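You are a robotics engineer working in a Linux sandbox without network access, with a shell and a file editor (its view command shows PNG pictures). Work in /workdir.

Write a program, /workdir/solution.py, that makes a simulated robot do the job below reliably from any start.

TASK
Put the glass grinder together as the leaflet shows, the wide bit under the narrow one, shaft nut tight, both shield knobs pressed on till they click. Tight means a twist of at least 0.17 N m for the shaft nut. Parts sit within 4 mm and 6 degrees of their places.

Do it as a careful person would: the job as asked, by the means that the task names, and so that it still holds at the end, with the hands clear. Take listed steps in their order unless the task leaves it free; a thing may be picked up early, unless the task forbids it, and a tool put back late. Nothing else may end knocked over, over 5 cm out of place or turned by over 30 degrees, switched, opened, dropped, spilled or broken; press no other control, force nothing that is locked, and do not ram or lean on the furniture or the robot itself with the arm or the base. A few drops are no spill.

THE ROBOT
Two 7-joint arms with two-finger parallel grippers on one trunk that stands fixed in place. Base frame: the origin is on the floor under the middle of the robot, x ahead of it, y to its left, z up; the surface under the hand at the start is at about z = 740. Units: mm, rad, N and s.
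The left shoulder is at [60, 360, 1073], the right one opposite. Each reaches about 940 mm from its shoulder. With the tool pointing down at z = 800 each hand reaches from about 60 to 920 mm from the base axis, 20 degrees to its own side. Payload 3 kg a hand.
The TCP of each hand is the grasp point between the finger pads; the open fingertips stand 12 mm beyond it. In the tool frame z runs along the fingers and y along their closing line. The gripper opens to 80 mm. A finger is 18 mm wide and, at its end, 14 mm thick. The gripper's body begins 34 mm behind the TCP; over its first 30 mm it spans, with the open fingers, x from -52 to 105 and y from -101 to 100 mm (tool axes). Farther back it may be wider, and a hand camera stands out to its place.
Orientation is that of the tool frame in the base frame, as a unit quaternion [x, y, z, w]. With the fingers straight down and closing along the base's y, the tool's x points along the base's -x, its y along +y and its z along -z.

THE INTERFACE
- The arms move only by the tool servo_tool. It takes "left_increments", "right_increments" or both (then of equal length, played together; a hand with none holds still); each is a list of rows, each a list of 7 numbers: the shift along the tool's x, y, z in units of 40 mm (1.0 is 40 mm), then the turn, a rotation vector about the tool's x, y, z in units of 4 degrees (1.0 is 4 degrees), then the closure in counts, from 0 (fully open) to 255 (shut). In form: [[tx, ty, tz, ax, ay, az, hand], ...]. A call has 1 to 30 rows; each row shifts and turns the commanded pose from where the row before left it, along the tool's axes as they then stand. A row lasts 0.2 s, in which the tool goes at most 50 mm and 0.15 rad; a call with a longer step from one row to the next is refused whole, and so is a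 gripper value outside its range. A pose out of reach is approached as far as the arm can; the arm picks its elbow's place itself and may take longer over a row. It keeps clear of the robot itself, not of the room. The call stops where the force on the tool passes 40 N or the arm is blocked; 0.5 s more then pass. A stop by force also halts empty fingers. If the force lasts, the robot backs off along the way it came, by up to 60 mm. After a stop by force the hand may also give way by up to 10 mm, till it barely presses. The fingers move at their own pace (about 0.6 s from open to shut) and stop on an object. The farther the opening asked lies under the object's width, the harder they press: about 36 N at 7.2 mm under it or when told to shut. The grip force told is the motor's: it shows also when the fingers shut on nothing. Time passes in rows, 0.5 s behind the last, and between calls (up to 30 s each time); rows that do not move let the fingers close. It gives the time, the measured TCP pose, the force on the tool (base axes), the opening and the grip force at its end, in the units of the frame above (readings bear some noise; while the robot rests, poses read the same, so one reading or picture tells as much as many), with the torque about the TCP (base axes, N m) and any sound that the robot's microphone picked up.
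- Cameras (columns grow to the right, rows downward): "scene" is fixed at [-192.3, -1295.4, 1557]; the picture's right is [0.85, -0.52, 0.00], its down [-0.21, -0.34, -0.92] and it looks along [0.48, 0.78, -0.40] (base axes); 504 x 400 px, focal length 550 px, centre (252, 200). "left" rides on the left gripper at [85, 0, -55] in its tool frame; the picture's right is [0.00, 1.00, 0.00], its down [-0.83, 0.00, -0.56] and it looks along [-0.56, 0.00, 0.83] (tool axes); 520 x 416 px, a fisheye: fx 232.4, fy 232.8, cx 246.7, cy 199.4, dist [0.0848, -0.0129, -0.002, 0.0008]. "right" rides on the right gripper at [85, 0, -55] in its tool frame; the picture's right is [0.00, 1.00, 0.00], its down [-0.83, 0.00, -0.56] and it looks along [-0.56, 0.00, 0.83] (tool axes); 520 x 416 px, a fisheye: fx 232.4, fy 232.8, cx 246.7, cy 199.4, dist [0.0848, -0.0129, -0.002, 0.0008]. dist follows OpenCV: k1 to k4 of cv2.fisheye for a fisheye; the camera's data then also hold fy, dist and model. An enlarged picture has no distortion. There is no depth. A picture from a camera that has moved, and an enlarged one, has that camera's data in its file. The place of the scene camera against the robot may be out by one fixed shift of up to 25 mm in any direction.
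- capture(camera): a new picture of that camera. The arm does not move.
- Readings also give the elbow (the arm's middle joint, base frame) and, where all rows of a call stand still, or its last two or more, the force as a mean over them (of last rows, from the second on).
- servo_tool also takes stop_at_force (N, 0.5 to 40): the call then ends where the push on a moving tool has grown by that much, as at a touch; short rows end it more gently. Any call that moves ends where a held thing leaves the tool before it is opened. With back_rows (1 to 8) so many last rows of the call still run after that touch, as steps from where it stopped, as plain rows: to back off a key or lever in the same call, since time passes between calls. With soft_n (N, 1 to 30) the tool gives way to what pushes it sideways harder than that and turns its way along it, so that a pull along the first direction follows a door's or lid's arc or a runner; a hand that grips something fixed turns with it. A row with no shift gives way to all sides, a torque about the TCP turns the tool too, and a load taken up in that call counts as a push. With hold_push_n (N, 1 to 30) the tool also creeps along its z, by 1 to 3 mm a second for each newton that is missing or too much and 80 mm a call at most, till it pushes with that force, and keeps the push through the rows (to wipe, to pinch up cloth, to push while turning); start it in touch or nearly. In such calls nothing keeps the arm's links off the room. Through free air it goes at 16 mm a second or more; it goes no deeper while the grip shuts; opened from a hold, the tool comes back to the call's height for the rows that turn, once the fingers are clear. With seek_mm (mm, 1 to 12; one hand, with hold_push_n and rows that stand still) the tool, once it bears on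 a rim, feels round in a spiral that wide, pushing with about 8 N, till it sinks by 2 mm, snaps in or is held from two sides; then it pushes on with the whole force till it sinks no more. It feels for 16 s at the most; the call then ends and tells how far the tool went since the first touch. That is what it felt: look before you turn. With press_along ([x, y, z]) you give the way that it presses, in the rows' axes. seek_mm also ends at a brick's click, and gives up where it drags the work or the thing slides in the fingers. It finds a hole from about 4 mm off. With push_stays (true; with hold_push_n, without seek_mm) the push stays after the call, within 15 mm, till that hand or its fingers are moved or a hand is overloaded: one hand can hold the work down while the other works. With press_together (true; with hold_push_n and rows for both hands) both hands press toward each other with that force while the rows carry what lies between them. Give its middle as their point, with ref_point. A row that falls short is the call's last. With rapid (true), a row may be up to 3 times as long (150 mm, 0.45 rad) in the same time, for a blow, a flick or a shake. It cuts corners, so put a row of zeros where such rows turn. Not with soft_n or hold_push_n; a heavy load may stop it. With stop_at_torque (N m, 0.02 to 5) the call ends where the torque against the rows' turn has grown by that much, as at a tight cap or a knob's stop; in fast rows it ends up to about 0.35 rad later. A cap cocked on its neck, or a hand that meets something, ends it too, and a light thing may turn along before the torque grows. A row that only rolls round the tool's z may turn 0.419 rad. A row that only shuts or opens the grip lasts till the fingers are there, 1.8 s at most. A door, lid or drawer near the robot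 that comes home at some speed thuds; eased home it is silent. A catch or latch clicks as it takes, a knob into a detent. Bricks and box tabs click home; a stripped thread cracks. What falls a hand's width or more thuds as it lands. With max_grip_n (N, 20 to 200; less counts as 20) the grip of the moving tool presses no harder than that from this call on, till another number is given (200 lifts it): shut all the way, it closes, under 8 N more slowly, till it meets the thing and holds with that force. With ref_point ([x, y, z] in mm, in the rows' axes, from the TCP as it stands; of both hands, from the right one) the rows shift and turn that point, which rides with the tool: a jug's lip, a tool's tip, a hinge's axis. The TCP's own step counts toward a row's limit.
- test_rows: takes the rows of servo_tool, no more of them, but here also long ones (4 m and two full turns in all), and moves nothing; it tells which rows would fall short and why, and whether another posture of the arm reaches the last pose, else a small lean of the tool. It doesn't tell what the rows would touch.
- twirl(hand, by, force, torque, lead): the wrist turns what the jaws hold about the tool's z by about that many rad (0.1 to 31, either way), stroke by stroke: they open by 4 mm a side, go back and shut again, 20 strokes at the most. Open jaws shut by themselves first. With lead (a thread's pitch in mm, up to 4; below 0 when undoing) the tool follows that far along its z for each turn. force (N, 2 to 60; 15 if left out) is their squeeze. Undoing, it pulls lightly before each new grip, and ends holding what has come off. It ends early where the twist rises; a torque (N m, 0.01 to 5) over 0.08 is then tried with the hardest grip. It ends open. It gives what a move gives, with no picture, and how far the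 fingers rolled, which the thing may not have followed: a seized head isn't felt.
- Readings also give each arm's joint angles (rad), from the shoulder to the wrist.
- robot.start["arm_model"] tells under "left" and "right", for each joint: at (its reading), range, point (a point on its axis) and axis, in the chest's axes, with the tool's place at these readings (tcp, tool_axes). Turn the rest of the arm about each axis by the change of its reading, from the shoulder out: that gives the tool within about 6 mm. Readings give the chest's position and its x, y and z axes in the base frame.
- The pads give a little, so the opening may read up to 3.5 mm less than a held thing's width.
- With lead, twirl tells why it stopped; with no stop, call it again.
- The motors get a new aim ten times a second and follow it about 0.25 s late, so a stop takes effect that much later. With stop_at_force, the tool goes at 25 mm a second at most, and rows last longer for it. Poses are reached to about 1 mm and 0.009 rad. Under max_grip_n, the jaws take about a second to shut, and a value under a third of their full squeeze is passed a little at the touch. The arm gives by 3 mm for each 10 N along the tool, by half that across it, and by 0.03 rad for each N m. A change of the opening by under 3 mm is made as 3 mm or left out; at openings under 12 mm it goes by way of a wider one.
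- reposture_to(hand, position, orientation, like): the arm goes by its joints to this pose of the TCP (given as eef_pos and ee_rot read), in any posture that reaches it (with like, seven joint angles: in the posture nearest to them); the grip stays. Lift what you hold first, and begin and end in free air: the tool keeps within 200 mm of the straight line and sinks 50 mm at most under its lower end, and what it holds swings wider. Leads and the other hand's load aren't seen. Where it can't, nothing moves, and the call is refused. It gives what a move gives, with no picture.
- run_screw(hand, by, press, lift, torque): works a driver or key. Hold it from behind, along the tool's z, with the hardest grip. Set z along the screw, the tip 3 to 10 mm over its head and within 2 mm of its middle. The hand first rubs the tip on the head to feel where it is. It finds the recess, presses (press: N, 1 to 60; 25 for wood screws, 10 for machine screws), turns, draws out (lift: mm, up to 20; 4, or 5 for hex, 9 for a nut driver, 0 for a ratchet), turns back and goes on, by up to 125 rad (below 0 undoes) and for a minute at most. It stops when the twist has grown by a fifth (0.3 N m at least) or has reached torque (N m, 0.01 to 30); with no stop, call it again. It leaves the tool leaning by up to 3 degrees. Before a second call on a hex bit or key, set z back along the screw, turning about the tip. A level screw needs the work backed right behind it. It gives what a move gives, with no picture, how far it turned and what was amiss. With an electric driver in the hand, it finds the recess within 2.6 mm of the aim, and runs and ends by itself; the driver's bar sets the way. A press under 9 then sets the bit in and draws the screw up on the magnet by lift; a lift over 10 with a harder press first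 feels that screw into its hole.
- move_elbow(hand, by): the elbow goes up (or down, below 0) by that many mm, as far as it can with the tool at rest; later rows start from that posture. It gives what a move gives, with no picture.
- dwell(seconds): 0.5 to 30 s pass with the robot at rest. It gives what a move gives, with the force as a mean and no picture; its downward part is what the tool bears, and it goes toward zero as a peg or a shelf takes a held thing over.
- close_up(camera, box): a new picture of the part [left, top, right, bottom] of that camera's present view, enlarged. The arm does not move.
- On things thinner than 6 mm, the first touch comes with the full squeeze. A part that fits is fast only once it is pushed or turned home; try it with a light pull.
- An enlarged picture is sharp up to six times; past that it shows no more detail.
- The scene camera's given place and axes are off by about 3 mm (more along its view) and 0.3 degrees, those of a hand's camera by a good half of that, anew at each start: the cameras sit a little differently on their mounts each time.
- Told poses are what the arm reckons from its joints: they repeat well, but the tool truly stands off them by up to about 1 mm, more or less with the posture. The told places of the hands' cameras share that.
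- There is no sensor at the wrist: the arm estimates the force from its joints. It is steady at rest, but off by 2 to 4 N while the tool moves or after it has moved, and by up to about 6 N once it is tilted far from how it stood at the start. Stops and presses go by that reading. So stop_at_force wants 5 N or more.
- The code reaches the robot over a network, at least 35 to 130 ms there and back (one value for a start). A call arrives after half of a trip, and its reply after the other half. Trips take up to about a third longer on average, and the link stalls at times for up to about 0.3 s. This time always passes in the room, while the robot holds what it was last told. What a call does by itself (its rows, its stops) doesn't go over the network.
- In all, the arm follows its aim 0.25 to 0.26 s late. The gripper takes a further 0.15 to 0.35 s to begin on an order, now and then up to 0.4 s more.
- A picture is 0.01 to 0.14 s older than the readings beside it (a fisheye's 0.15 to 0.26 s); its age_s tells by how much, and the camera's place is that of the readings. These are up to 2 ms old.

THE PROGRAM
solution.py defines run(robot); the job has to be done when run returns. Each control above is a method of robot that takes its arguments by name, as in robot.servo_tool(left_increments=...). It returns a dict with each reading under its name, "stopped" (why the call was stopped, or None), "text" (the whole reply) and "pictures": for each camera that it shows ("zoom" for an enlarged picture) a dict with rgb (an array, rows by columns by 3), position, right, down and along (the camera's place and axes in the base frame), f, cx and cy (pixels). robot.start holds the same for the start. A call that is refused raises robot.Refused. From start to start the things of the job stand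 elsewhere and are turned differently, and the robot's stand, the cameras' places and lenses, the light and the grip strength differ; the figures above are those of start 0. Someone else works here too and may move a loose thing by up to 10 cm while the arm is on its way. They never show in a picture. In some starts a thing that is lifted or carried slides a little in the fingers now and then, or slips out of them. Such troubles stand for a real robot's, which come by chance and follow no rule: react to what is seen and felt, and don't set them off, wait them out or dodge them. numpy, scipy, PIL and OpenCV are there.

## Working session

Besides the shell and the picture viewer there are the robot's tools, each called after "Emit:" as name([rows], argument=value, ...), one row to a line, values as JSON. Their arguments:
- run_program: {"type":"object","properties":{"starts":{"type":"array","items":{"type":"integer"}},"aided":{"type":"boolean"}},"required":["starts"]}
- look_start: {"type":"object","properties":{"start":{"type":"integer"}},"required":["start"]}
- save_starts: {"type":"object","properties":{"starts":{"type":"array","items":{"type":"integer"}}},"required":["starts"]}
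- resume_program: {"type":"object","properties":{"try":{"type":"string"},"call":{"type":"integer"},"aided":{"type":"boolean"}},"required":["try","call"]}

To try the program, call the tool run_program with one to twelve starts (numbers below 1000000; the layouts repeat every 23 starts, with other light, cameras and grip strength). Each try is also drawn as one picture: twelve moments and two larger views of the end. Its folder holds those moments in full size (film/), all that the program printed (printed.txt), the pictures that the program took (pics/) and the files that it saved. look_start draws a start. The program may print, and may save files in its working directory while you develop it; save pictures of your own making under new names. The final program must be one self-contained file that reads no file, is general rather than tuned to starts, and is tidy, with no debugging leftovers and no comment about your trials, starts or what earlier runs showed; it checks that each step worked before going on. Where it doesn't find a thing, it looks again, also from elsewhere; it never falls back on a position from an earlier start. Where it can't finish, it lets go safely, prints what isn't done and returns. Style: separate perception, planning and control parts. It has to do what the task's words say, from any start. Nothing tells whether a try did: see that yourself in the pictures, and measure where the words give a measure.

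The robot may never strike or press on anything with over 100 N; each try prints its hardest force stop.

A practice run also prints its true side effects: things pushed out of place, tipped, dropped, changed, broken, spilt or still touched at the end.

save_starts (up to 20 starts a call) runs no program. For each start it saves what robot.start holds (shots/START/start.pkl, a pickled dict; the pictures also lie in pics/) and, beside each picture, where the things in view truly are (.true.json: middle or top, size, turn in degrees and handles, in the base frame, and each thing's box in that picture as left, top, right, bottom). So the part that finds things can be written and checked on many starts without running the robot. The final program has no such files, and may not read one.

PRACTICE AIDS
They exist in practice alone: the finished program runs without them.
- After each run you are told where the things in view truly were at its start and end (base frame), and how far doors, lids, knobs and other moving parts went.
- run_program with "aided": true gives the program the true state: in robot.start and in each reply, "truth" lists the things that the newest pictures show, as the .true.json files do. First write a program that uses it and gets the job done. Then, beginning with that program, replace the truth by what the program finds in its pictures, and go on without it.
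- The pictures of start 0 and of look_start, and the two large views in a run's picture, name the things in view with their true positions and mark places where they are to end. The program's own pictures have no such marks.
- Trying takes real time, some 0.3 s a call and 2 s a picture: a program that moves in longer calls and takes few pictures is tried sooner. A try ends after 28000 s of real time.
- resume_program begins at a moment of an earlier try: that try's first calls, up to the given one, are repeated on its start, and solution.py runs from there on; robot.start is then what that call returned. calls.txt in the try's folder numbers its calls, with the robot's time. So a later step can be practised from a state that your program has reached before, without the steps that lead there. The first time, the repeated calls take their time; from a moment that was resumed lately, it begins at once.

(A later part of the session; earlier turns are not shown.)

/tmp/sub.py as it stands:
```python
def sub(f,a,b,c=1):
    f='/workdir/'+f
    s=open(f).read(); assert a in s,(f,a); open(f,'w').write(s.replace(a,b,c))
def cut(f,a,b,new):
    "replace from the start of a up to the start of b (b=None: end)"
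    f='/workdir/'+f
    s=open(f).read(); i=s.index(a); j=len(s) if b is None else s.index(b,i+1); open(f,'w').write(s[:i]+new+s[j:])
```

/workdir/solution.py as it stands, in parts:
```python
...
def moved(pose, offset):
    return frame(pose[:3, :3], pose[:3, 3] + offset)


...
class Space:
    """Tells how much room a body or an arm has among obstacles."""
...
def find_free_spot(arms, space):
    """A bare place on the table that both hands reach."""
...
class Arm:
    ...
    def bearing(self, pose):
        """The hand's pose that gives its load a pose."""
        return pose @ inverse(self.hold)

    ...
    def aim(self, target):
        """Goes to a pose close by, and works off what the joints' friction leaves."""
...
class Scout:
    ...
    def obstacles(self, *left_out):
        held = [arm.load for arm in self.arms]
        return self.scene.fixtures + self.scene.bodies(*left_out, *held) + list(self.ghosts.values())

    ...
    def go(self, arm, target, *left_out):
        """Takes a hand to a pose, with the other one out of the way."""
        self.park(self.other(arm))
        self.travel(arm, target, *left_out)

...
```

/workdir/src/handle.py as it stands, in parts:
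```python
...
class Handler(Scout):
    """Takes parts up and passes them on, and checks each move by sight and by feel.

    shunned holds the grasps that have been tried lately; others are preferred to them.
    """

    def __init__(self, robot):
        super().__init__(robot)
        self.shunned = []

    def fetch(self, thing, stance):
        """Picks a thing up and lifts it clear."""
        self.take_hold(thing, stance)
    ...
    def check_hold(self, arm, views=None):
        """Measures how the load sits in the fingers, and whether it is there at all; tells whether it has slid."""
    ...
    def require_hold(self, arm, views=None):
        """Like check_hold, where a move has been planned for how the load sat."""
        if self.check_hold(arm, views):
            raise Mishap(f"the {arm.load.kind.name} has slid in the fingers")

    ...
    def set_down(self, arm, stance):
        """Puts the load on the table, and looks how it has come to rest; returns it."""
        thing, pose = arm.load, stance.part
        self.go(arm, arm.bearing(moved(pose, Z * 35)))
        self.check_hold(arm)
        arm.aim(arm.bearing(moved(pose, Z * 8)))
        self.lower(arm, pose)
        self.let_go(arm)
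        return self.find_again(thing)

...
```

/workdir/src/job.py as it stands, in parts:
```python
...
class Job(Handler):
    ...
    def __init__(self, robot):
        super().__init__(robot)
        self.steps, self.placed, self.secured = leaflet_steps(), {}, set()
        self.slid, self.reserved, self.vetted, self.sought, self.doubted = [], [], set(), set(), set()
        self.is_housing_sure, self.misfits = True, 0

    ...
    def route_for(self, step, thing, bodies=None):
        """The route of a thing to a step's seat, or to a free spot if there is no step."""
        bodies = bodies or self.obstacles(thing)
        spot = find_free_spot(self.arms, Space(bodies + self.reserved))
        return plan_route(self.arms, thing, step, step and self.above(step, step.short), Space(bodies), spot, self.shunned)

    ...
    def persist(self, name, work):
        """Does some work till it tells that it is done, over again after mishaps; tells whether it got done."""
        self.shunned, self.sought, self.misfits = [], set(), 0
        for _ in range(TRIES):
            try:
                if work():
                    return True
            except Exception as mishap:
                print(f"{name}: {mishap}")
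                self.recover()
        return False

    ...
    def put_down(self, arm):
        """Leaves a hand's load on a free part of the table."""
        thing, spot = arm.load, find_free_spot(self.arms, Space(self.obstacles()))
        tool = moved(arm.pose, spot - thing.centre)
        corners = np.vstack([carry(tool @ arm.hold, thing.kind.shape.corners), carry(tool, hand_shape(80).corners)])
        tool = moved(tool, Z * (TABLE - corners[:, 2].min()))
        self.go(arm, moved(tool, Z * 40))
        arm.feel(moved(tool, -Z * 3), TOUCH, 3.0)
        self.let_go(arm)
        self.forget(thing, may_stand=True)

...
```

```bash
cd /workdir; cat src/control.py src/scout.py
```

```text
from plan import *

# ======================================================================
# CONTROL: one arm
# ======================================================================

WIDEST = 80.1
MOST_ROWS = 30
SQUASH = 8.0


class Mishap(Exception):
    """Something did not go as planned; the step is to be tried anew."""


class Link:
    """The robot's interface, its newest readings, and how many clicks it has heard."""

    def __init__(self, robot):
        self.robot, self.readings = robot, dict(robot.start)
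        self.is_settled, self.clicks = True, 0

    def call(self, name, **arguments):
        try:
            reply = getattr(self.robot, name)(**arguments)
        except self.robot.Refused as refusal:
            raise Mishap(f"{name} was refused: {refusal}")
        self.readings.update(reply)
        self.is_settled = name in ("dwell", "close_up")
        self.clicks += bool(re.search("heard:.*(click|snap)", reply["text"]))
        return reply

    def settle(self):
        if not self.is_settled:
            self.call("dwell", seconds=0.5)


def eased(start, leg):
    """The same way from a start pose, begun and ended gently."""
    poses, rows = [start, *leg], np.arange(len(leg) + 2)
    speeds = np.minimum(np.minimum(rows + 1, len(rows) - rows), 3)
    marks = np.cumsum(speeds) / speeds.sum() * len(leg) - 1e-9
    return [between(poses[int(mark)], poses[int(mark) + 1], mark % 1) for mark in marks]


class Arm:
    """An arm with its hand and its camera.

    load is the thing it holds, hold that thing's pose in the tool's frame; on_loss is told when the load is gone.
    """

    def __init__(self, link, name, side, on_loss):
        self.link, self.name, self.side, self.on_loss = link, name, side, on_loss
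        self.kinematics = Kinematics(link.readings, name)
        self.camera = Camera(link.readings["pictures"][name])
        self.closure = 0.0
        self.load = self.hold = self.grasp = None

    def reading(self, name):
        return np.array(self.link.readings[f"{self.name}_{name}"], float)

    @property
    def pose(self):
        return frame(Rotation.from_quat(self.reading("ee_rot")).as_matrix(), self.reading("eef_pos"))

    @property
    def joints(self):
        return self.reading("joint angles")

    @property
    def opening(self):
        return float(self.reading("grip_width"))

    def bearing(self, pose):
        """The hand's pose that gives its load a pose."""
        return pose @ inverse(self.hold)

    def act(self, name, **arguments):
        reply = self.link.call(name, **arguments)
        if self.load:
            self.load.pose = self.pose @ self.hold
            if "left the tool" in str(reply["stopped"]):
                self.link.settle()
                self.check_grip()
                raise Mishap(f"the {self.load.kind.name} has slipped")
        return reply

    def servo(self, poses, **options):
        """One row to each pose."""
        rows, last = [], self.pose
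        for pose in poses:
            step, last = inverse(last) @ pose, pose
            rows.append([*map(float, step[:3, 3] / 40), *map(float, np.degrees(rotvec(step[:3, :3])) / 4), self.closure])
        return self.act("servo_tool", **{f"{self.name}_increments": rows}, **options)

    def reposture(self, pose, joints):
        """Goes by the joints to a pose, in a posture like the given one."""
        self.act("reposture_to", hand=self.name, position=pose[:3, 3].tolist(), like=joints.tolist(),
                 orientation=Rotation.from_matrix(pose[:3, :3]).as_quat().tolist())

    def unwind(self):
        """Brings an elbow that has strayed back over the shoulder; the hand stays where it is."""
        (upright,), (spare,) = self.kinematics.solve([self.pose])
        strayed, pose = self.joints, self.pose
        count = math.floor(abs(strayed[2]) / 0.3) if spare > 0.1 and abs(upright[6] - strayed[6]) < 1.9 else 0
        for joints in np.linspace(strayed, upright, count + 1)[1:]:
            with contextlib.suppress(Mishap):
                self.reposture(pose, joints)

    def swing(self, postures):
        """Goes through some postures."""
        for joints in postures:
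            self.reposture(self.kinematics.forward(joints[None])[0][0], joints)

    def follow(self, legs):
        """Goes along legs of poses through free air."""
        calls, last = [[]], self.pose
        for leg in legs:
            if not leg or len(leg) == 1 and max(gap(last, leg[0])) < 0.05:
                continue
            for part in np.array_split(leg, math.ceil(len(leg) / (MOST_ROWS - 2))):
                poses, last = eased(last, part), part[-1]
                calls += [[]] if len(calls[-1]) + len(poses) > MOST_ROWS else []
                calls[-1] += poses
        for poses in filter(None, calls):
            stopped = self.servo(poses)["stopped"]
            if not stopped and 6 < gap(self.pose, poses[-1])[0] < 30:
                stopped = self.servo(straight(self.pose, poses[-1], 10.0))["stopped"]
            distance, angle = gap(self.pose, poses[-1])
            if stopped or distance > 12 or angle > 5:
                raise Mishap(f"the {self.name} arm did not get through: {stopped or 'out of reach'}")

    def slide(self, target, step=20.0):
        self.follow([straight(self.pose, target, step)])

    def aim(self, target):
        """Goes to a pose close by, and works off what the joints' friction leaves."""
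        self.slide(target, 8.0)
        for _ in range(3):
            self.link.settle()
            distance, angle = gap(self.pose, target)
            if distance < 0.45 and angle < 0.35:
                break
            self.servo([between(self.pose, target, 0.6)])

    def feel(self, target, force, step):
        """Goes straight to a target in rows of step mm unless something resists; tells whether it did."""
        poses = straight(self.pose, target, step, 2.0)
        for first in range(0, len(poses), MOST_ROWS):
            if self.servo(poses[first:first + MOST_ROWS], stop_at_force=force)["stopped"]:
                return True
        return False

    def press(self, force, poses, **options):
        """Pushes straight down with a force while it goes through some poses."""
        self.servo(poses, hold_push_n=force, press_along=(-self.pose[2, :3]).tolist(), **options)

    def set_opening(self, opening):
        self.closure = float(np.clip(255 * (1 - opening / WIDEST), 0, 255))
        if self.servo([self.pose])["stopped"]:
            self.servo([self.pose])

    def grip(self, thing, grasp, hold):
        """Shuts the fingers on a thing, which then has the given pose in the tool's frame."""
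        self.set_opening(max(grasp.width - thing.kind.squeeze, 0))
        self.load, self.grasp, self.hold, thing.pose = thing, grasp, hold, self.pose @ hold
        self.check_grip(SQUASH if thing.kind.is_soft else SQUASH / 2)

    def check_grip(self, squash=SQUASH):
        """Makes sure by feel that the load is in the fingers; a slack grip on a soft one is tightened first."""
        thing = self.load
        if thing.kind.is_soft and self.reading("finger_force") < 1.0 and self.opening > self.grasp.width - SQUASH + 3.5:
            self.set_opening(self.opening - 3.2)
        if self.reading("finger_force") < 1.0 or not -squash < self.opening - self.grasp.width < 2.0 or self.opening < 0.4:
            self.release()
            self.on_loss(thing)
            raise Mishap(f"the {thing.kind.name} is not in the fingers")

    def release(self):
        self.load = None
        self.set_opening(self.grasp.opening)

    def picture(self, box):
        self.link.settle()
        picture = self.link.call("close_up", camera=self.name, box=box)["pictures"]["zoom"]
        return View(picture, self.reading("eef_pos"), self.opening, self.camera)

    def calibrate(self):
        """Finds the camera's true place on the tool from pictures of the pads."""
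        shifts = []
        for opening in (70, 50, 30):
            self.set_opening(opening)
            shifts.append(camera_shift(self.views(carry(self.pose, pads_shapes(opening)[0].corners))[0]))
        self.camera.mount = moved(self.camera.mount, np.median(shifts, axis=0))
        self.set_opening(60)

    def views(self, points):
        """Enlarged pictures that show some points."""
        self.link.settle()
        return [self.picture(box) for box in self.camera.boxes(self.pose, points)]
from control import *

# ======================================================================
# CONTROL: getting about, and looking for things
# ======================================================================

OVERVIEW_HEIGHT = 1085.0
OVERVIEW_BOX = [115, 5, 379, 269]
# Places and yaws from which the hands see the whole table between them, in the order of a tour.
OVERVIEWS = {"right": [(465, -330, 0), (465, -100, 0), (625, 20, 0), (625, -210, 0), (765, -330, 0), (750, -100, 0),
                       (750, -100, 180), (765, -330, 180), (600, -400, 90)],
             "left": [(465, 380, 0), (465, 130, 0), (625, 250, 0), (640, 520, 50), (720, 520, 10), (765, 380, 0),
                      (750, 130, 0), (750, 130, -180), (765, 380, -180)]}
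LOOSE_KINDS = [TRAY, GRID, GRID, SHIELD, FENCE, SEAL, FILLER, SPONGE, WIDE_BIT, NARROW_BIT, NUT, KNOB, KNOB]


class Scout:
    """Moves the hands among the things, and keeps track of where these are.

    lost tells where each missing kind was last, ghosts where one may yet stand; the things in kept cannot go missing.
    The nut looks the same either way up, so nut_axis tells which way it pointed last.
    """

    def __init__(self, robot):
        self.link = Link(robot)
        self.arms = [Arm(self.link, "left", 1, self.forget), Arm(self.link, "right", -1, self.forget)]
        self.scene, self.lost, self.ghosts, self.kept = Scene(), {}, {}, []
        self.nut_axis = Z

    def other(self, arm):
        return self.arms[arm is self.arms[0]]

    def obstacles(self, *left_out):
        held = [arm.load for arm in self.arms]
        return self.scene.fixtures + self.scene.bodies(*left_out, *held) + list(self.ghosts.values())

    def travel(self, arm, target, *left_out):
        other = self.other(arm)
        bodies = self.obstacles(*left_out) + arm_bodies(other, other.pose, other.joints, other.opening)
        space = Space(bodies + ([other.load.body] if other.load else []))
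        if arm.kinematics.solve([target])[1][0] < 0:
            raise Mishap(f"the {arm.name} arm does not reach there")
        path = find_path(arm, target, space)
        if path is None:
            arm.swing(find_swing(arm, space))
            path = find_path(arm, target, space)
        if path is None:
            raise Mishap(f"the {arm.name} arm finds no way")
        over, down = path
        arm.follow(over)
        if sum(map(len, over)) > 3:
            arm.unwind()
        arm.follow([down])

    def park(self, arm):
        if gap(arm.pose, parking_pose(arm))[0] > 20:
            self.travel(arm, parking_pose(arm))

    def go(self, arm, target, *left_out):
        """Takes a hand to a pose, with the other one out of the way."""
        self.park(self.other(arm))
        self.travel(arm, target, *left_out)

    def overview(self, near=None, within=np.inf, swing=0):
        """Wide pictures of the table, or of its part around a point."""
        views = []
        for arm in self.arms[::-1]:
            for x, y, yaw in OVERVIEWS[arm.name]:
                if near is None or length(near[:2] - (x, y) - 40 * turn(Z, yaw)[:2, 0]) < within:
                    with contextlib.suppress(Mishap):
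                        self.go(arm, tool_pose((x, y, OVERVIEW_HEIGHT), yaw - swing * arm.side))
                        views.append(arm.picture(OVERVIEW_BOX))
        return views

    def look_at(self, centre, radius, count, *left_out, earlier=()):
        """Close pictures of a ball from so many other sides than the earlier eyes, taken by empty hands."""
        views, eyes, stands = [], list(earlier), 0
        arms = [arm for arm in self.arms if not arm.load]
        while stands < count and len(eyes) < len(earlier) + count + 2:
            arm, tool = find_viewpoint(arms, centre, radius, Space(self.obstacles()), self.scene.bodies(*left_out), eyes)
            if arm is None:
                break
            eyes.append(carry(tool, arm.camera.mount[:3, 3]))
            with contextlib.suppress(Mishap):
                self.go(arm, tool)
                views += arm.views(centre + ring(8) * radius)
                stands += 1
        if not views:
            raise Mishap("no hand can get a look there")
        return views

    def examine(self, kind, centre, within):
        """Looks closely for a thing within some distance of a point; returns it, and how well the pictures agree."""
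        radius = 1.15 * kind.shape.radius + within
        views = self.look_at(centre, radius, 2)
        pose, score = find_resting(self.scene, kind, centre, within, views)
        if UNLIKELY < score and (score < SURE or within > 30):
            centre, eyes = carry(pose, kind.shape.centre), [view.eye for view in views]
            views += self.look_at(centre, 1.15 * kind.shape.radius + 10, 1 + (within > 30), earlier=eyes)
            pose, score = find_resting(self.scene, kind, centre, 10, views[-3:])
        if kind is NUT and pose[:3, 2] @ self.nut_axis < 0:
            pose = pose @ kind.about_centre(OVER)
        return Thing(kind, rolled_right(kind, pose, views, self.scene.bodies())), score

    def find(self, kind, views, floors):
        """A thing that wide pictures hint at and close ones bear out, or None."""
        rise = min(np.ptp(kind.shape.bounds, axis=0)) * (0.2 if kind.bears else 0.5)
        best, best_score = None, LIKELY
        for pose, _ in itertools.islice(find_candidates(self.scene, kind, views, rise, floors, self.lost.get(kind)), 4):
            with contextlib.suppress(Mishap):
                thing, score = self.examine(kind, carry(pose, kind.shape.centre), 10)
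                if score > best_score:
                    best, best_score = thing, score
            if best_score > SURE:
                break
        return best

    def find_fixture(self, kind, views, rise):
        """The pose of one of the large things that the others stand around or in."""
        pose, score = next(find_candidates(self.scene, kind, views, rise), (None, 0.0))
        if score < 0.2:
            raise Mishap(f"the {kind.name} is not to be seen")
        return pose

    def find_holder(self, holder, colour, rise, views):
        """Adds a holder to the scene, and what stands in it; returns them all."""
        pose = levelled(self.find_fixture(loaded(holder, colour), views, rise), TABLE)
        return [self.scene.add(holder, pose)] + [self.scene.add(kind, pose @ shift(*at)) for kind, at in LOADS[holder]]

    def measure_housing(self, members):
        """Fits the housing to close pictures, along with the parts that ride on it; it may have been pushed aside."""
        housing, *riders = members
        for _ in range(3):
            views, blockers = self.look_at(housing.centre, 150, 3, *members), self.scene.bodies(housing)
            pose, _ = max((find_level(HOUSING, housing.pose @ way, 12, 9, views, blockers)
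                           for way in ([SAME] if riders else [SAME, ROUND_ABOUT])), key=lambda found: found[1])
            if refit_group(self.scene, members, views, pose, LEVEL) > DOUBTFUL:
                return
            pose, _ = find_level(HOUSING, housing.pose, 110, 45, views, self.scene.bodies(*members))
            refit_group(self.scene, members, views, pose, LEVEL)
        raise Mishap("the housing is not to be made out")

    def measure_loads(self, members):
        """Fits a holder to close pictures, and then each of the things that stand in it."""
        holder, *loads = members
        views = self.look_at(holder.centre + 30 * Z, 0.8 * holder.kind.shape.radius + 25, 3, *members)
        pose, _ = find_level(loaded(holder.kind, "wood"), holder.pose, 8, 4.5, views, self.scene.bodies(*members))
        refit_group(self.scene, members, views, pose, LEVEL)
        for thing in loads:
            offsets = patch(8, 1.2, thing.pose[:3, 0]) if thing.kind.wobble > 1 else patch(1.2, 1.2, X, Y)
            thing.pose, _ = find_near(thing.kind, thing.pose, views, self.scene.bodies(thing), offsets)

    def forget(self, thing, may_stand=False):
        """Takes a thing that no hand holds off the scene; if it may yet stand where it was, the hands keep clear of there."""
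        if thing in self.scene.things and thing not in self.kept + [arm.load for arm in self.arms]:
            self.scene.things.remove(thing)
            self.lost[thing.kind] = thing.centre
            if thing.kind is NUT:
                self.nut_axis = thing.pose[:3, 2]
            if may_stand:
                self.ghosts[thing.kind] = thing.body

    def recall(self, thing):
        """Puts a thing that was missing back on the scene."""
        self.scene.things.append(thing)
        self.lost.pop(thing.kind, None)
        self.ghosts.pop(thing.kind, None)
        return thing

    def sightings(self, kind):
        """Looks for a missing thing where it was last, around there, all over the table, and then from other sides."""
        near, hunch = self.lost.get(kind), (None, LIKELY)
        if near is not None:
            near[2] = min(near[2], self.scene.floors(near[None])[0] + kind.shape.radius)
            for within in (22, 110):
                with contextlib.suppress(Mishap):
                    hunch = best_of([hunch, self.examine(kind, near, within)])
                    yield hunch[0] if hunch[1] > SURE - 0.1 else None
        for within, swing in ((230, 0), (np.inf, 0), (np.inf, 70))[near is None:]:
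            views = self.overview(near, within, swing)
            yield views and self.find(kind, views, [thing for thing in self.scene.things if thing.kind.bears])
        yield hunch[0]

    def look_for(self, kind):
        thing = next(filter(None, self.sightings(kind)), None)
        if thing is None:
            raise Mishap(f"the {kind.name} is nowhere to be seen")
        for other in [other for other in self.scene.things if other.kind.can_be_set_down]:
            if clearance(*thing.body, *other.body, 1.0) < -2.5:
                self.forget(other)
        return self.recall(thing)

    def find_again(self, thing):
        """Measures anew a thing that has been let go."""
        self.forget(thing, may_stand=True)
        return self.look_for(thing.kind)

    def survey(self):
        """Finds the cameras' true places on the hands, the table's bounds and the whole kit."""
        for arm in self.arms:
            arm.calibrate()
        scene = self.scene = Scene()
        views = self.overview()
        for arm in self.arms:
            arm.camera.balance([view for view in views if view.camera is arm.camera])
        find_walls(scene, views)
        pose, score = find_leaflet(scene, views)
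        if score > 0.2:
            scene.fixtures.append(leaflet_stand(scene.add(LEAFLET, pose)))
        housing = scene.add(HOUSING, self.find_fixture(HOUSING, views, DECK))
        board, rack = (self.find_holder(*holder, views) for holder in ((BOARD, "wood", 14), (RACK, "yellow", 50)))
        self.measure_housing([housing])
        self.measure_loads(board)
        self.measure_loads(rack)
        for kind in LOOSE_KINDS:
            scene.things += filter(None, [self.find(kind, views, board[:1] if kind.shape.radius < 60 else ())])
        return True
```

```bash
cd /workdir; cp -r src dev/src_057; cp dev/sub.py /tmp/; cat > /tmp/ed.py <<'EOF'
from sub import *
sub('src/handle.py', '''    shunned holds the grasps that have been tried lately; others are preferred to them.
''', '''    shunned holds the grasps that have been tried lately, and awkward the places that a load could not be brought to.
''')
sub('src/handle.py', '''        super().__init__(robot)
        self.shunned = []
''', '''        super().__init__(robot)
        self.shunned, self.awkward = [], []
''')
sub('src/handle.py', '''        self.go(arm, arm.bearing(moved(pose, Z * 35)))
        self.check_hold(arm)
        arm.aim(arm.bearing(moved(pose, Z * 8)))
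''', '''        self.awkward.append((thing.kind.shape, pose))
        self.go(arm, arm.bearing(moved(pose, Z * 35)))
        self.awkward.pop()
        self.require_hold(arm)
        arm.aim(arm.bearing(moved(pose, Z * 8)))
''')
sub('src/job.py', "Space(bodies + self.reserved))", "Space(bodies + self.reserved + self.awkward))")
sub('src/job.py', "self.shunned, self.sought, self.misfits = [], set(), 0", "self.shunned, self.awkward, self.sought, self.misfits = [], [], set(), 0")
sub('src/job.py', "find_free_spot(self.arms, Space(self.obstacles()))", "find_free_spot(self.arms, Space(self.obstacles() + self.awkward))")
EOF
PYTHONPATH=/tmp python3 /tmp/ed.py; cd dev; ./mk.sh; python3 und.py; grep -n -i "truth\|pickle\|open(\|imwrite\|savez" ../solution.py | head; grep -n "print(" ../solution.py; cat log.py | head -80
```

```text
3273 /workdir/solution.py
unused globals []
unused methods []
unknown self attrs []
3230:                print(f"{name}: {mishap}")
3273:    print("Not done: " + ", ".join(step.name for step in undone) if undone else "The grinder is put together.")
import pickle,time,traceback,sys
np.set_printoptions(precision=2,suppress=True,linewidth=200)
TK={'grinder housing':HOUSING,'shaft seal':SEAL,'wide grinding bit':WIDE_BIT,'narrow grinding bit':NARROW_BIT,'wick sponge':SPONGE,'filler block':FILLER,'straight fence':FENCE,'wide splash guard':WIDE_GUARD,'narrow splash guard':NARROW_GUARD,'work grid':GRID,'eye shield':SHIELD,'water tray':TRAY,'shield post':POST}
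DEV={'n':0,'calls':0,'t0':time.time(),'log':open('log.txt','w'),'truth':[],'clock':0,'w':None}
class DevCap(BaseException): pass
def log(*a):
    print('[%d c%d t%.0f]'%(DEV['n'],DEV['calls'],DEV['clock']),*a,file=DEV['log']);DEV['log'].flush()
def truth_err(kind,pose):
    c=carry(pose,kind.shape.centre)
    ts=[t for t in DEV['truth'] if TK.get(t['name']) is kind]
    if not ts: return ''
    t=min(ts,key=lambda t:length(c-t['centre']))
    return 'err %s tr(yaw %s tilt %s)'%((c-t['centre']).round(1),t.get('yaw'),t.get('tilt'))
def desc(kind,pose):
    return '%s %s yaw %.1f tilt %.1f %s'%(kind.name,carry(pose,kind.shape.centre).round(1),heading(pose[:3,0]),angle_between(pose[:3,2],Z),truth_err(kind,pose))
_call=Link.call
def call(self,name,**k):
    DEV['calls']+=1
    if time.time()-DEV['t0']>DEV.get('cap',5000) or DEV.get('mish',0)>DEV.get('most',16): raise DevCap('dev cap')
    r=_call(self,name,**k)
    DEV['clock']=self.readings.get('clock',0)
    if r.get('truth') and name=='close_up': DEV['truth']=r['truth'] if isinstance(r['truth'],list) else r['truth']['things']
    if name not in ('close_up','dwell') and (name!='reposture_to' or r.get('stopped')):
        opts={a:b for a,b in k.items() if 'increments' not in a}
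        h=k.get('hand') or ('left' if 'left_increments' in k else 'right')
        extra=[l for l in r['text'].split('\n') if not l.startswith(('left_','right_','chest','clock','left joints','right joints','stops so far'))]
        if set(opts)-{'stop_at_force'} or r.get('stopped') or extra:
            log('  ',name,h,opts,self.readings[h+'_eef_pos'],'F',self.readings[h+'_ft_force'],'w',self.readings[h+'_grip_width'],self.readings[h+'_finger_force'],'|'.join(extra)[:420])
    return r
Link.call=call
_pic=Arm.picture
def picture(self,box):
    v=_pic(self,box);v.n=DEV['n']
    p=self.link.readings['pictures']['zoom']
    w=DEV['w']
    pickle.dump(dict(pic={k:(cv2.imencode('.png',x)[1] if k=='rgb' else x) for k,x in p.items()},pos=self.reading('eef_pos'),opening=self.opening,hand=self.name,mount=self.camera.mount,gain=self.camera.gain,truth=DEV['truth'],
        things=[(t.kind.name,t.pose) for t in w.scene.things],hold=[(a.name,a.load.kind.name,a.hold) for a in w.arms if a.load],call=DEV['calls']),open('v%03d.pkl'%DEV['n'],'wb'))
    DEV['n']+=1
    return v
Arm.picture=picture
def wrap(cls,name,after):
    f=getattr(cls,name) if not isinstance(cls,dict) else cls[name]
    def g(*a,**k):
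        t=time.process_time();r=f(*a,**k);after(r,time.process_time()-t,*a);return r
    if isinstance(cls,dict): cls[name]=g
    else: setattr(cls,name,g)
_init=Scout.__init__
def init(self,robot):
    _init(self,robot);DEV['w']=self
    pickle.dump(dict({k:v for k,v in robot.start.items() if k!='pictures'},cams={h:{k:v for k,v in robot.start['pictures'][h].items() if k!='rgb'} for h in ('left','right')}),open('start.pkl','wb'))
Scout.__init__=init
def dump_scene(w,name):
    pickle.dump(dict(things=[(t.kind.name,t.pose) for t in w.scene.things],high=w.scene.high,mounts=[a.camera.mount for a in w.arms],gains=[a.camera.gain for a in w.arms]),open(name,'wb'))
wrap(Scout,'examine',lambda r,dt,*a:log('examine',desc(r[0].kind,r[0].pose),'score %.2f'%r[1],'%.1fs'%dt))
wrap(Scout,'find',lambda r,dt,s,k,*a:r or log('NOT FOUND',k.name))
import resource
wrap(Scout,'survey',lambda r,dt,w:(dump_scene(w,'scene.pkl'),log('survey done cpu %.0f real %.0f'%(dt,time.time()-DEV['t0']))))
wrap(Arm,'calibrate',lambda r,dt,a:log('calib',a.camera.mount[:3,3]-NOMINAL_MOUNT[:3,3]))
wrap(Scout,'measure_housing',lambda r,dt,w,m:log('housing',desc(HOUSING,m[0].pose)))
wrap(Scout,'measure_loads',lambda r,dt,w,m:[log('load',desc(t.kind,t.pose)) for t in m[1:]])

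def dump_state(w,name,**k):
    pickle.dump(dict(things=[(t.kind.name,t.pose) for t in w.scene.things],high=w.scene.high,mounts=[a.camera.mount for a in w.arms],
      readings={a:b for a,b in w.link.readings.items() if a not in ('pictures','truth')},loads=[(w.scene.things.index(a.load),a.hold) if a.load else None for a in w.arms],**k),open(name,'wb'))
def _fp(r,dt,arm,target,space):
    if r is None:
        n='nopath%d.pkl'%DEV['calls'];dump_state(DEV['w'],n,arm=arm.name,target=target);log('NO PATH',n,arm.name,target[:3,3],'%.1fs'%dt)
    elif dt>3: log('slow path %.1f'%dt)
wrap(globals(),'find_path',_fp)
_mi=Mishap.__init__
def mi(self,*a): Exception.__init__(self,*a);log('MISHAP',*a)
Mishap.__init__=mi

def dump_job(w,name):
    dump_state(w,name,gains=[a.camera.gain for a in w.arms],closures=[a.closure for a in w.arms],secured=[w.steps.index(s) for s in w.secured],
       placed=[(w.steps.index(s),w.scene.things.index(t)) for s,t in w.placed.items()],calls=DEV['calls'],n=DEV['n'])
def resumed(robot,folder,name):
    d=pickle.load(open(folder+'/'+name,'rb'))
    st=pickle.load(open(folder+'/start.pkl','rb'));st.update(d['readings'])
    st.update({k:v for k,v in robot.start.items() if k!='pictures'})
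```

Emit:
run_program(starts=[116,117,118,119,120,121,122,123])

```text
start 116: the program ran to its end; ended at 2069 s after 1237 calls; force stops 0; side effects: none; picture: runs/058_start116/film.png
truly, at the start (base frame, mm): grinder housing middle [740.0, 141.0, 815.0], turned -90.0 degrees; water tray middle [561.0, 412.0, 755.0], turned -3.0 degrees; work grid middle [731.0, 362.0, 748.0], turned 11.0 degrees; work grid middle [896.0, 438.0, 748.0], turned -95.0 degrees; shaft seal middle [619.0, -94.0, 758.0], turned -54.0 degrees; wide grinding bit middle [834.0, -30.0, 752.0], turned 115.0 degrees; narrow grinding bit middle [638.0, -183.0, 764.0], turned 116.0 degrees; wick sponge middle [627.0, -286.0, 761.0], turned -43.0 degrees; filler block middle [558.0, -89.0, 752.0], turned -117.0 degrees; straight fence middle [720.0, -43.0, 768.0], turned 135.0 degrees; wide splash guard middle [887.0, -271.0, 794.0], turned 6.0 degrees; narrow splash guard middle [879.0, -181.0, 794.0], turned 6.0 degrees; shield post middle [730.0, -166.0, 818.0], turned -89.0 degrees; narrow splash guard middle [883.0, -226.0, 794.0], turned 6.0 degrees; shield post middle [730.0, -221.0, 818.0], turned -89.0 degrees; eye shield middle [780.0, 610.0, 750.0], turned -27.0 degrees
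truly, at the end (base frame, mm): grinder housing middle [744.0, 144.0, 815.0], turned -95.0 degrees; water tray middle [739.0, 145.0, 825.0], turned -95.0 degrees; work grid middle [744.0, 190.0, 842.0], turned 85.0 degrees; work grid middle [736.0, 100.0, 842.0], turned -95.0 degrees; shaft seal middle [739.0, 145.0, 830.0], turned -43.0 degrees; wide grinding bit middle [739.0, 145.0, 846.0], turned -119.0 degrees; narrow grinding bit middle [739.0, 145.0, 868.0], turned 153.0 degrees; wick sponge middle [762.0, 143.0, 835.0], turned 85.0 degrees; filler block middle [716.0, 146.0, 826.0], turned -95.0 degrees; straight fence middle [688.0, 151.0, 843.0], turned 85.0 degrees; wide splash guard middle [831.0, 137.0, 852.0], turned 85.0 degrees; narrow splash guard middle [798.0, 246.0, 853.0], turned -5.0 degrees; shield post middle [748.0, 251.0, 874.0], turned -63.0 degrees; narrow splash guard middle [780.0, 33.0, 852.0], turned -5.0 degrees; shield post middle [730.0, 38.0, 874.0], turned 10.0 degrees; eye shield middle [740.0, 144.0, 935.0], turned -95.0 degrees
wick sponge: the wick sponge has slid in the fingers
The grinder is put together.

start 117: the program ran to its end; ended at 2164 s after 1230 calls; force stops 0; side effects: none; picture: runs/058_start117/film.png
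truly, at the start (base frame, mm): grinder housing middle [649.0, 250.0, 815.0], turned -91.0 degrees; water tray middle [533.0, 495.0, 755.0], turned -26.0 degrees; work grid middle [717.0, 532.0, 748.0], turned 6.0 degrees; work grid middle [897.0, 616.0, 748.0], turned 120.0 degrees; shaft seal middle [800.0, 170.0, 744.0], turned -42.0 degrees; wide grinding bit middle [486.0, 219.0, 752.0], turned 160.0 degrees; narrow grinding bit middle [591.0, 96.0, 748.0], turned 4.0 degrees; wick sponge middle [486.0, -147.0, 761.0], turned 61.0 degrees; filler block middle [729.0, -166.0, 752.0], turned -36.0 degrees; straight fence middle [733.0, -209.0, 752.0], turned 179.0 degrees; wide splash guard middle [897.0, -128.0, 794.0], turned -4.0 degrees; narrow splash guard middle [903.0, -38.0, 794.0], turned -4.0 degrees; shield post middle [675.0, -80.0, 818.0], turned -90.0 degrees; narrow splash guard middle [900.0, -83.0, 794.0], turned -4.0 degrees; shield post middle [675.0, -135.0, 818.0], turned -90.0 degrees; eye shield middle [659.0, 722.0, 750.0], turned -29.0 degrees
truly, at the end (base frame, mm): grinder housing middle [644.0, 251.0, 815.0], turned -87.0 degrees; water tray middle [639.0, 251.0, 825.0], turned 93.0 degrees; work grid middle [637.0, 296.0, 842.0], turned 93.0 degrees; work grid middle [641.0, 206.0, 842.0], turned -87.0 degrees; shaft seal middle [639.0, 250.0, 830.0], turned -22.0 degrees; wide grinding bit middle [639.0, 251.0, 846.0], turned 173.0 degrees; narrow grinding bit middle [639.0, 251.0, 868.0], turned 70.0 degrees; wick sponge middle [661.0, 252.0, 835.0], turned 93.0 degrees; filler block middle [616.0, 250.0, 826.0], turned -87.0 degrees; straight fence middle [587.0, 249.0, 843.0], turned 92.0 degrees; wide splash guard middle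 [729.0, 255.0, 852.0], turned 93.0 degrees; narrow splash guard middle [695.0, 146.0, 852.0], turned 3.0 degrees; shield post middle [633.0, 358.0, 874.0], turned -44.0 degrees; narrow splash guard middle [683.0, 360.0, 852.0], turned 3.0 degrees; shield post middle [645.0, 144.0, 874.0], turned -72.0 degrees; eye shield middle [640.0, 252.0, 935.0], turned -87.0 degrees
wide guard: the wide guard has slid in the fingers
narrow guard: the narrow guard has slid in the fingers
The grinder is put together.

start 118: the program ran to its end; ended at 1795 s after 1109 calls; force stops 0; side effects: none; picture: runs/058_start118/film.png
truly, at the start (base frame, mm): grinder housing middle [650.0, 253.0, 815.0], turned 15.0 degrees; water tray middle [606.0, 491.0, 755.0], turned -94.0 degrees; work grid middle [760.0, 515.0, 748.0], turned 0.0 degrees; work grid middle [906.0, 526.0, 748.0], turned -99.0 degrees; shaft seal middle [461.0, 313.0, 744.0], turned -72.0 degrees; wide grinding bit middle [540.0, 16.0, 766.0], turned -156.0 degrees; narrow grinding bit middle [724.0, 84.0, 748.0], turned 120.0 degrees; wick sponge middle [774.0, 43.0, 761.0], turned -129.0 degrees; filler block middle [587.0, 91.0, 748.0], turned -17.0 degrees; straight fence middle [552.0, -113.0, 766.0], turned -87.0 degrees; wide splash guard middle [921.0, -128.0, 794.0], turned 26.0 degrees; narrow splash guard middle [882.0, -47.0, 794.0], turned 26.0 degrees; shield post middle [675.0, -80.0, 818.0], turned -90.0 degrees; narrow splash guard middle [902.0, -87.0, 794.0], turned 26.0 degrees; shield post middle [675.0, -135.0, 818.0], turned -90.0 degrees; eye shield middle [572.0, 700.0, 750.0], turned 6.0 degrees
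truly, at the end (base frame, mm): grinder housing middle [650.0, 253.0, 815.0], turned 15.0 degrees; water tray middle [651.0, 249.0, 825.0], turned -165.0 degrees; work grid middle [607.0, 237.0, 842.0], turned -165.0 degrees; work grid middle [694.0, 261.0, 842.0], turned 15.0 degrees; shaft seal middle [652.0, 248.0, 830.0], turned -82.0 degrees; wide grinding bit middle [651.0, 248.0, 846.0], turned -53.0 degrees; narrow grinding bit middle [651.0, 248.0, 868.0], turned 171.0 degrees; wick sponge middle [645.0, 271.0, 835.0], turned -165.0 degrees; filler block middle [657.0, 228.0, 826.0], turned 15.0 degrees; straight fence middle [664.0, 199.0, 843.0], turned 15.0 degrees; wide splash guard middle [629.0, 333.0, 852.0], turned 15.0 degrees; narrow splash guard middle [540.0, 270.0, 852.0], turned 105.0 degrees; shield post middle [755.0, 276.0, 874.0], turned -60.0 degrees; narrow splash guard middle [740.0, 324.0, 852.0], turned 105.0 degrees; shield post middle [549.0, 221.0, 874.0], turned -59.0 degrees; eye shield middle [652.0, 248.0, 935.0], turned 15.0 degrees
narrow guard: the narrow guard has slid in the fingers
The grinder is put together.

start 119: the program ran to its end; ended at 1811 s after 1100 calls; force stops 0; side effects: none; picture: runs/058_start119/film.png
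truly, at the start (base frame, mm): grinder housing middle [704.0, 195.0, 815.0], turned -94.0 degrees; water tray middle [537.0, 438.0, 755.0], turned 95.0 degrees; work grid middle [715.0, 426.0, 748.0], turned 15.0 degrees; work grid middle [887.0, 535.0, 748.0], turned 22.0 degrees; shaft seal middle [465.0, 71.0, 744.0], turned -35.0 degrees; wide grinding bit middle [765.0, -15.0, 752.0], turned -8.0 degrees; narrow grinding bit middle [665.0, -87.0, 764.0], turned -158.0 degrees; wick sponge middle [527.0, 115.0, 761.0], turned -41.0 degrees; filler block middle [471.0, -175.0, 752.0], turned 131.0 degrees; straight fence middle [682.0, -254.0, 752.0], turned 3.0 degrees; wide splash guard middle [841.0, -214.0, 794.0], turned 4.0 degrees; narrow splash guard middle [835.0, -125.0, 794.0], turned 4.0 degrees; shield post middle [686.0, -128.0, 818.0], turned -89.0 degrees; narrow splash guard middle [838.0, -169.0, 794.0], turned 4.0 degrees; shield post middle [687.0, -183.0, 818.0], turned -89.0 degrees; eye shield middle [559.0, 656.0, 750.0], turned -28.0 degrees
truly, at the end (base frame, mm): grinder housing middle [703.0, 195.0, 815.0], turned -94.0 degrees; water tray middle [698.0, 195.0, 825.0], turned -94.0 degrees; work grid middle [700.0, 241.0, 842.0], turned 86.0 degrees; work grid middle [694.0, 150.0, 842.0], turned -94.0 degrees; shaft seal middle [699.0, 195.0, 830.0], turned 2.0 degrees; wide grinding bit middle [699.0, 195.0, 846.0], turned -53.0 degrees; narrow grinding bit middle [698.0, 196.0, 868.0], turned -122.0 degrees; wick sponge middle [720.0, 194.0, 835.0], turned 86.0 degrees; filler block middle [675.0, 197.0, 826.0], turned -95.0 degrees; straight fence middle [645.0, 199.0, 843.0], turned 87.0 degrees; wide splash guard middle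 [791.0, 188.0, 852.0], turned -94.0 degrees; narrow splash guard middle [740.0, 88.0, 853.0], turned -4.0 degrees; shield post middle [706.0, 302.0, 874.0], turned -48.0 degrees; narrow splash guard middle [755.0, 299.0, 852.0], turned -4.0 degrees; shield post middle [691.0, 89.0, 874.0], turned 13.0 degrees; eye shield middle [698.0, 195.0, 935.0], turned -93.0 degrees
The grinder is put together.

start 120: the program ran to its end; ended at 2208 s after 1332 calls; force stops 1, the hardest at 40 N; side effects: none; picture: runs/058_start120/film.png
truly, at the start (base frame, mm): grinder housing middle [695.0, 84.0, 815.0], turned 88.0 degrees; water tray middle [536.0, 354.0, 755.0], turned 152.0 degrees; work grid middle [731.0, 396.0, 748.0], turned -179.0 degrees; work grid middle [889.0, 374.0, 748.0], turned -111.0 degrees; shaft seal middle [466.0, 12.0, 744.0], turned 124.0 degrees; wide grinding bit middle [436.0, -113.0, 752.0], turned -100.0 degrees; narrow grinding bit middle [728.0, -135.0, 750.0], turned -131.0 degrees; wick sponge middle [682.0, -363.0, 761.0], turned -110.0 degrees; filler block middle [918.0, -209.0, 752.0], turned -28.0 degrees; straight fence middle [490.0, -279.0, 766.0], turned 153.0 degrees; wide splash guard middle [820.0, -306.0, 794.0], turned 1.0 degrees; narrow splash guard middle [818.0, -216.0, 794.0], turned 1.0 degrees; shield post middle [596.0, -249.0, 818.0], turned -100.0 degrees; narrow splash guard middle [819.0, -261.0, 794.0], turned 1.0 degrees; shield post middle [587.0, -303.0, 818.0], turned -100.0 degrees; eye shield middle [600.0, 603.0, 750.0], turned -173.0 degrees
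truly, at the end (base frame, mm): grinder housing middle [693.0, 84.0, 815.0], turned 88.0 degrees; water tray middle [698.0, 84.0, 825.0], turned 88.0 degrees; work grid middle [696.0, 39.0, 842.0], turned -92.0 degrees; work grid middle [698.0, 130.0, 842.0], turned 87.0 degrees; shaft seal middle [698.0, 84.0, 830.0], turned 141.0 degrees; wide grinding bit middle [698.0, 84.0, 846.0], turned 141.0 degrees; narrow grinding bit middle [698.0, 84.0, 868.0], turned -100.0 degrees; wick sponge middle [675.0, 85.0, 835.0], turned -92.0 degrees; filler block middle [720.0, 84.0, 826.0], turned 88.0 degrees; straight fence middle [749.0, 81.0, 843.0], turned 88.0 degrees; wide splash guard middle [610.0, 87.0, 852.0], turned 88.0 degrees; narrow splash guard middle [651.0, 193.0, 852.0], turned -2.0 degrees; shield post middle [694.0, -23.0, 874.0], turned -121.0 degrees; narrow splash guard middle [645.0, -22.0, 852.0], turned -2.0 degrees; shield post middle [702.0, 191.0, 874.0], turned -62.0 degrees; eye shield middle [698.0, 83.0, 935.0], turned 88.0 degrees
work grid: the work grid has slid in the fingers
work grid: the work grid is not where it was
eye shield: the eye shield is not in the fingers
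The grinder is put together.

start 121: the program ran to its end; ended at 2162 s after 1311 calls; force stops 0; side effects: none; picture: runs/058_start121/film.png
truly, at the start (base frame, mm): grinder housing middle [538.0, 176.0, 815.0], turned -172.0 degrees; water tray middle [538.0, 458.0, 755.0], turned -73.0 degrees; work grid middle [720.0, 506.0, 748.0], turned -16.0 degrees; work grid middle [920.0, 519.0, 748.0], turned -67.0 degrees; shaft seal middle [638.0, -16.0, 758.0], turned -125.0 degrees; wide grinding bit middle [480.0, 14.0, 752.0], turned -123.0 degrees; narrow grinding bit middle [692.0, -88.0, 764.0], turned -85.0 degrees; wick sponge middle [503.0, -43.0, 761.0], turned -24.0 degrees; filler block middle [867.0, -238.0, 752.0], turned 9.0 degrees; straight fence middle [539.0, -228.0, 746.0], turned 116.0 degrees; wide splash guard middle [842.0, -184.0, 794.0], turned 0.0 degrees; narrow splash guard middle [843.0, -94.0, 794.0], turned 0.0 degrees; shield post middle [682.0, -122.0, 818.0], turned -89.0 degrees; narrow splash guard middle [843.0, -139.0, 794.0], turned 0.0 degrees; shield post middle [683.0, -177.0, 818.0], turned -89.0 degrees; eye shield middle [621.0, 683.0, 750.0], turned 169.0 degrees
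truly, at the end (base frame, mm): grinder housing middle [537.0, 176.0, 815.0], turned -172.0 degrees; water tray middle [537.0, 181.0, 825.0], turned 8.0 degrees; work grid middle [582.0, 187.0, 842.0], turned 9.0 degrees; work grid middle [493.0, 174.0, 842.0], turned -172.0 degrees; shaft seal middle [537.0, 181.0, 830.0], turned -86.0 degrees; wide grinding bit middle [536.0, 181.0, 846.0], turned -150.0 degrees; narrow grinding bit middle [536.0, 181.0, 868.0], turned -59.0 degrees; wick sponge middle [540.0, 159.0, 835.0], turned 8.0 degrees; filler block middle [534.0, 203.0, 826.0], turned -172.0 degrees; straight fence middle [530.0, 232.0, 843.0], turned 8.0 degrees; wide splash guard middle [550.0, 93.0, 853.0], turned 8.0 degrees; narrow splash guard middle [441.0, 117.0, 852.0], turned -82.0 degrees; shield post middle [642.0, 196.0, 874.0], turned -14.0 degrees; narrow splash guard middle [647.0, 147.0, 852.0], turned 98.0 degrees; shield post middle [431.0, 166.0, 874.0], turned -49.0 degrees; eye shield middle [536.0, 181.0, 935.0], turned -172.0 degrees
shaft seal: the shaft seal is not in the fingers
filler block: the filler block has slid in the fingers
fence: the right arm did not get through: stopped in row 4 (left hand): the held thing left the tool; the commanded pose is now the measured one
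fence: the fence is not in the fingers
fence: the fence has slid in the fingers
eye shield: the eye shield is not in the fingers
The grinder is put together.

start 122: the program ran to its end; ended at 2085 s after 1261 calls; force stops 0; side effects: none; picture: runs/058_start122/film.png
truly, at the start (base frame, mm): grinder housing middle [697.0, 212.0, 815.0], turned -179.0 degrees; water tray middle [591.0, 430.0, 755.0], turned -98.0 degrees; work grid middle [769.0, 409.0, 748.0], turned -8.0 degrees; work grid middle [929.0, 467.0, 748.0], turned 96.0 degrees; shaft seal middle [507.0, -109.0, 758.0], turned 1.0 degrees; wide grinding bit middle [477.0, -180.0, 752.0], turned 90.0 degrees; narrow grinding bit middle [811.0, -25.0, 750.0], turned 150.0 degrees; wick sponge middle [476.0, -54.0, 748.0], turned 91.0 degrees; filler block middle [532.0, 207.0, 752.0], turned 167.0 degrees; straight fence middle [519.0, 63.0, 752.0], turned -164.0 degrees; wide splash guard middle [792.0, -207.0, 794.0], turned 4.0 degrees; narrow splash guard middle [785.0, -117.0, 794.0], turned 4.0 degrees; shield post middle [653.0, -130.0, 818.0], turned -89.0 degrees; narrow splash guard middle [788.0, -162.0, 794.0], turned 4.0 degrees; shield post middle [654.0, -185.0, 818.0], turned -89.0 degrees; eye shield middle [703.0, 665.0, 750.0], turned -136.0 degrees
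truly, at the end (base frame, mm): grinder housing middle [697.0, 212.0, 815.0], turned -179.0 degrees; water tray middle [698.0, 217.0, 825.0], turned 2.0 degrees; work grid middle [743.0, 218.0, 842.0], turned 2.0 degrees; work grid middle [652.0, 216.0, 842.0], turned -178.0 degrees; shaft seal middle [697.0, 217.0, 830.0], turned -38.0 degrees; wide grinding bit middle [697.0, 217.0, 846.0], turned -113.0 degrees; narrow grinding bit middle [697.0, 217.0, 868.0], turned -173.0 degrees; wick sponge middle [698.0, 195.0, 835.0], turned 1.0 degrees; filler block middle [697.0, 240.0, 826.0], turned 2.0 degrees; straight fence middle [696.0, 269.0, 843.0], turned 1.0 degrees; wide splash guard middle [700.0, 125.0, 852.0], turned 1.0 degrees; narrow splash guard middle [591.0, 164.0, 852.0], turned 91.0 degrees; shield post middle [804.0, 220.0, 874.0], turned -29.0 degrees; narrow splash guard middle [801.0, 169.0, 852.0], turned 91.0 degrees; shield post middle [589.0, 214.0, 874.0], turned -27.0 degrees; eye shield middle [697.0, 216.0, 935.0], turned -179.0 degrees
narrow bit: the narrow bit has slid in the fingers
narrow bit: the narrow bit has slid in the fingers
narrow bit: the narrow bit has slid in the fingers
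narrow bit: the narrow bit has slid in the fingers
narrow guard: the narrow guard is not in the fingers
eye shield: the eye shield has slid in the fingers
The grinder is put together.

start 123: the program ran to its end; ended at 2543 s after 1530 calls; force stops 0; side effects: none; picture: runs/058_start123/film.png
truly, at the start (base frame, mm): grinder housing middle [655.0, 130.0, 815.0], turned -90.0 degrees; water tray middle [577.0, 372.0, 755.0], turned -164.0 degrees; work grid middle [770.0, 437.0, 748.0], turned 7.0 degrees; work grid middle [927.0, 453.0, 748.0], turned -63.0 degrees; shaft seal middle [715.0, -7.0, 744.0], turned -55.0 degrees; wide grinding bit middle [785.0, 40.0, 752.0], turned 15.0 degrees; narrow grinding bit middle [489.0, -270.0, 750.0], turned 151.0 degrees; wick sponge middle [553.0, -5.0, 752.0], turned -175.0 degrees; filler block middle [549.0, -288.0, 748.0], turned 31.0 degrees; straight fence middle [614.0, -321.0, 752.0], turned 155.0 degrees; wide splash guard middle [824.0, -266.0, 794.0], turned -12.0 degrees; narrow splash guard middle [843.0, -178.0, 794.0], turned -12.0 degrees; shield post middle [675.0, -180.0, 818.0], turned -90.0 degrees; narrow splash guard middle [834.0, -222.0, 794.0], turned -12.0 degrees; shield post middle [675.0, -235.0, 818.0], turned -90.0 degrees; eye shield middle [639.0, 602.0, 750.0], turned -1.0 degrees
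truly, at the end (base frame, mm): grinder housing middle [657.0, 137.0, 815.0], turned -94.0 degrees; water tray middle [652.0, 136.0, 825.0], turned -94.0 degrees; work grid middle [656.0, 181.0, 842.0], turned 86.0 degrees; work grid middle [650.0, 91.0, 842.0], turned -94.0 degrees; shaft seal middle [652.0, 137.0, 830.0], turned -29.0 degrees; wide grinding bit middle [652.0, 138.0, 846.0], turned 144.0 degrees; narrow grinding bit middle [652.0, 137.0, 868.0], turned 170.0 degrees; wick sponge middle [675.0, 135.0, 835.0], turned 86.0 degrees; filler block middle [630.0, 138.0, 826.0], turned -94.0 degrees; straight fence middle [602.0, 138.0, 843.0], turned 86.0 degrees; wide splash guard middle [739.0, 131.0, 852.0], turned 86.0 degrees; narrow splash guard middle [709.0, 238.0, 852.0], turned -4.0 degrees; shield post middle [659.0, 244.0, 874.0], turned 56.0 degrees; narrow splash guard middle [694.0, 29.0, 852.0], turned -4.0 degrees; shield post middle [644.0, 31.0, 874.0], turned -127.0 degrees; eye shield middle [652.0, 138.0, 935.0], turned -94.0 degrees
fence: the fence is not in the fingers
The grinder is put together.
```

```bash
cd /workdir; cp solution.py dev/clean_058.py; cp -r src dev/src_058; cat dev/ends.py; ls runs/058_start116 runs/058_start116/film; cd dev; python3 ends.py 058; head -c 600 ../runs/058_start116/calls.txt
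```

```text
import sys, glob, cv2, numpy as np
# ends.py RUN : last film frame of each start, and the last enlarged hand picture
run = sys.argv[1]
tiles = []
for d in sorted(glob.glob(f'/workdir/runs/{run}_start*')):
    im = cv2.imread(sorted(glob.glob(d + '/film/*.png'))[-1])
    hsv = cv2.cvtColor(im, cv2.COLOR_BGR2HSV)
    m = ((hsv[..., 0] > 80) & (hsv[..., 0] < 100) & (hsv[..., 1] > 110) & (hsv[..., 2] > 30)).astype(np.uint8)
    n, lab, st, cen = cv2.connectedComponentsWithStats(m)
    cx, cy = cen[1 + np.argmax(st[1:, 4])] if n > 1 else (252, 200)
    x0 = int(np.clip(cx - 95, 0, im.shape[1] - 190)); y0 = int(np.clip(cy - 120, 0, im.shape[0] - 180))
    t = cv2.resize(im[y0:y0 + 180, x0:x0 + 190], (380, 360), interpolation=cv2.INTER_CUBIC)
    cv2.putText(t, d.split('start')[-1], (5, 20), 0, 0.7, (0, 255, 255), 2)
    tiles.append(t)
while len(tiles) % 4: tiles.append(np.zeros_like(tiles[0]))
cv2.imwrite('/tmp/m.png', np.vstack([np.hstack(tiles[i:i + 4]) for i in range(0, len(tiles), 4)]))
runs/058_start116:
calls.txt
film
film.png
pics
printed.txt
solution.py

runs/058_start116/film:
00_0s.png
01_53s.png
02_110s.png
03_186s.png
04_303s.png
05_500s.png
06_696s.png
07_906s.png
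08_1136s.png
09_1405s.png
10_1728s.png
11_2069s.png
1 1.0 s servo_tool
2 2.0 s dwell
3 2.1 s close_up
4 3.4 s servo_tool
5 4.5 s dwell
6 4.5 s close_up
7 6.0 s servo_tool
8 7.0 s dwell
9 7.1 s close_up
10 8.4 s servo_tool
11 9.4 s servo_tool
12 10.5 s dwell
13 10.6 s close_up
14 11.8 s servo_tool
15 12.9 s dwell
16 13.0 s close_up
17 14.2 s servo_tool
18 15.3 s dwell
19 15.4 s close_up
20 16.7 s servo_tool
21 19.7 s servo_tool
22 21.5 s servo_tool
23 22.5 s dwell
24 22.6 s close_up
25 24.8 s servo_tool
26 25.9 s dwell
27 26.0 s close_up
28 28.2 s servo_tool
29 29.4 s reposture_to
30 30.5 s dwell
31 30.6 s close_up
32 32.8 s servo_tool
33 33.9 s
```

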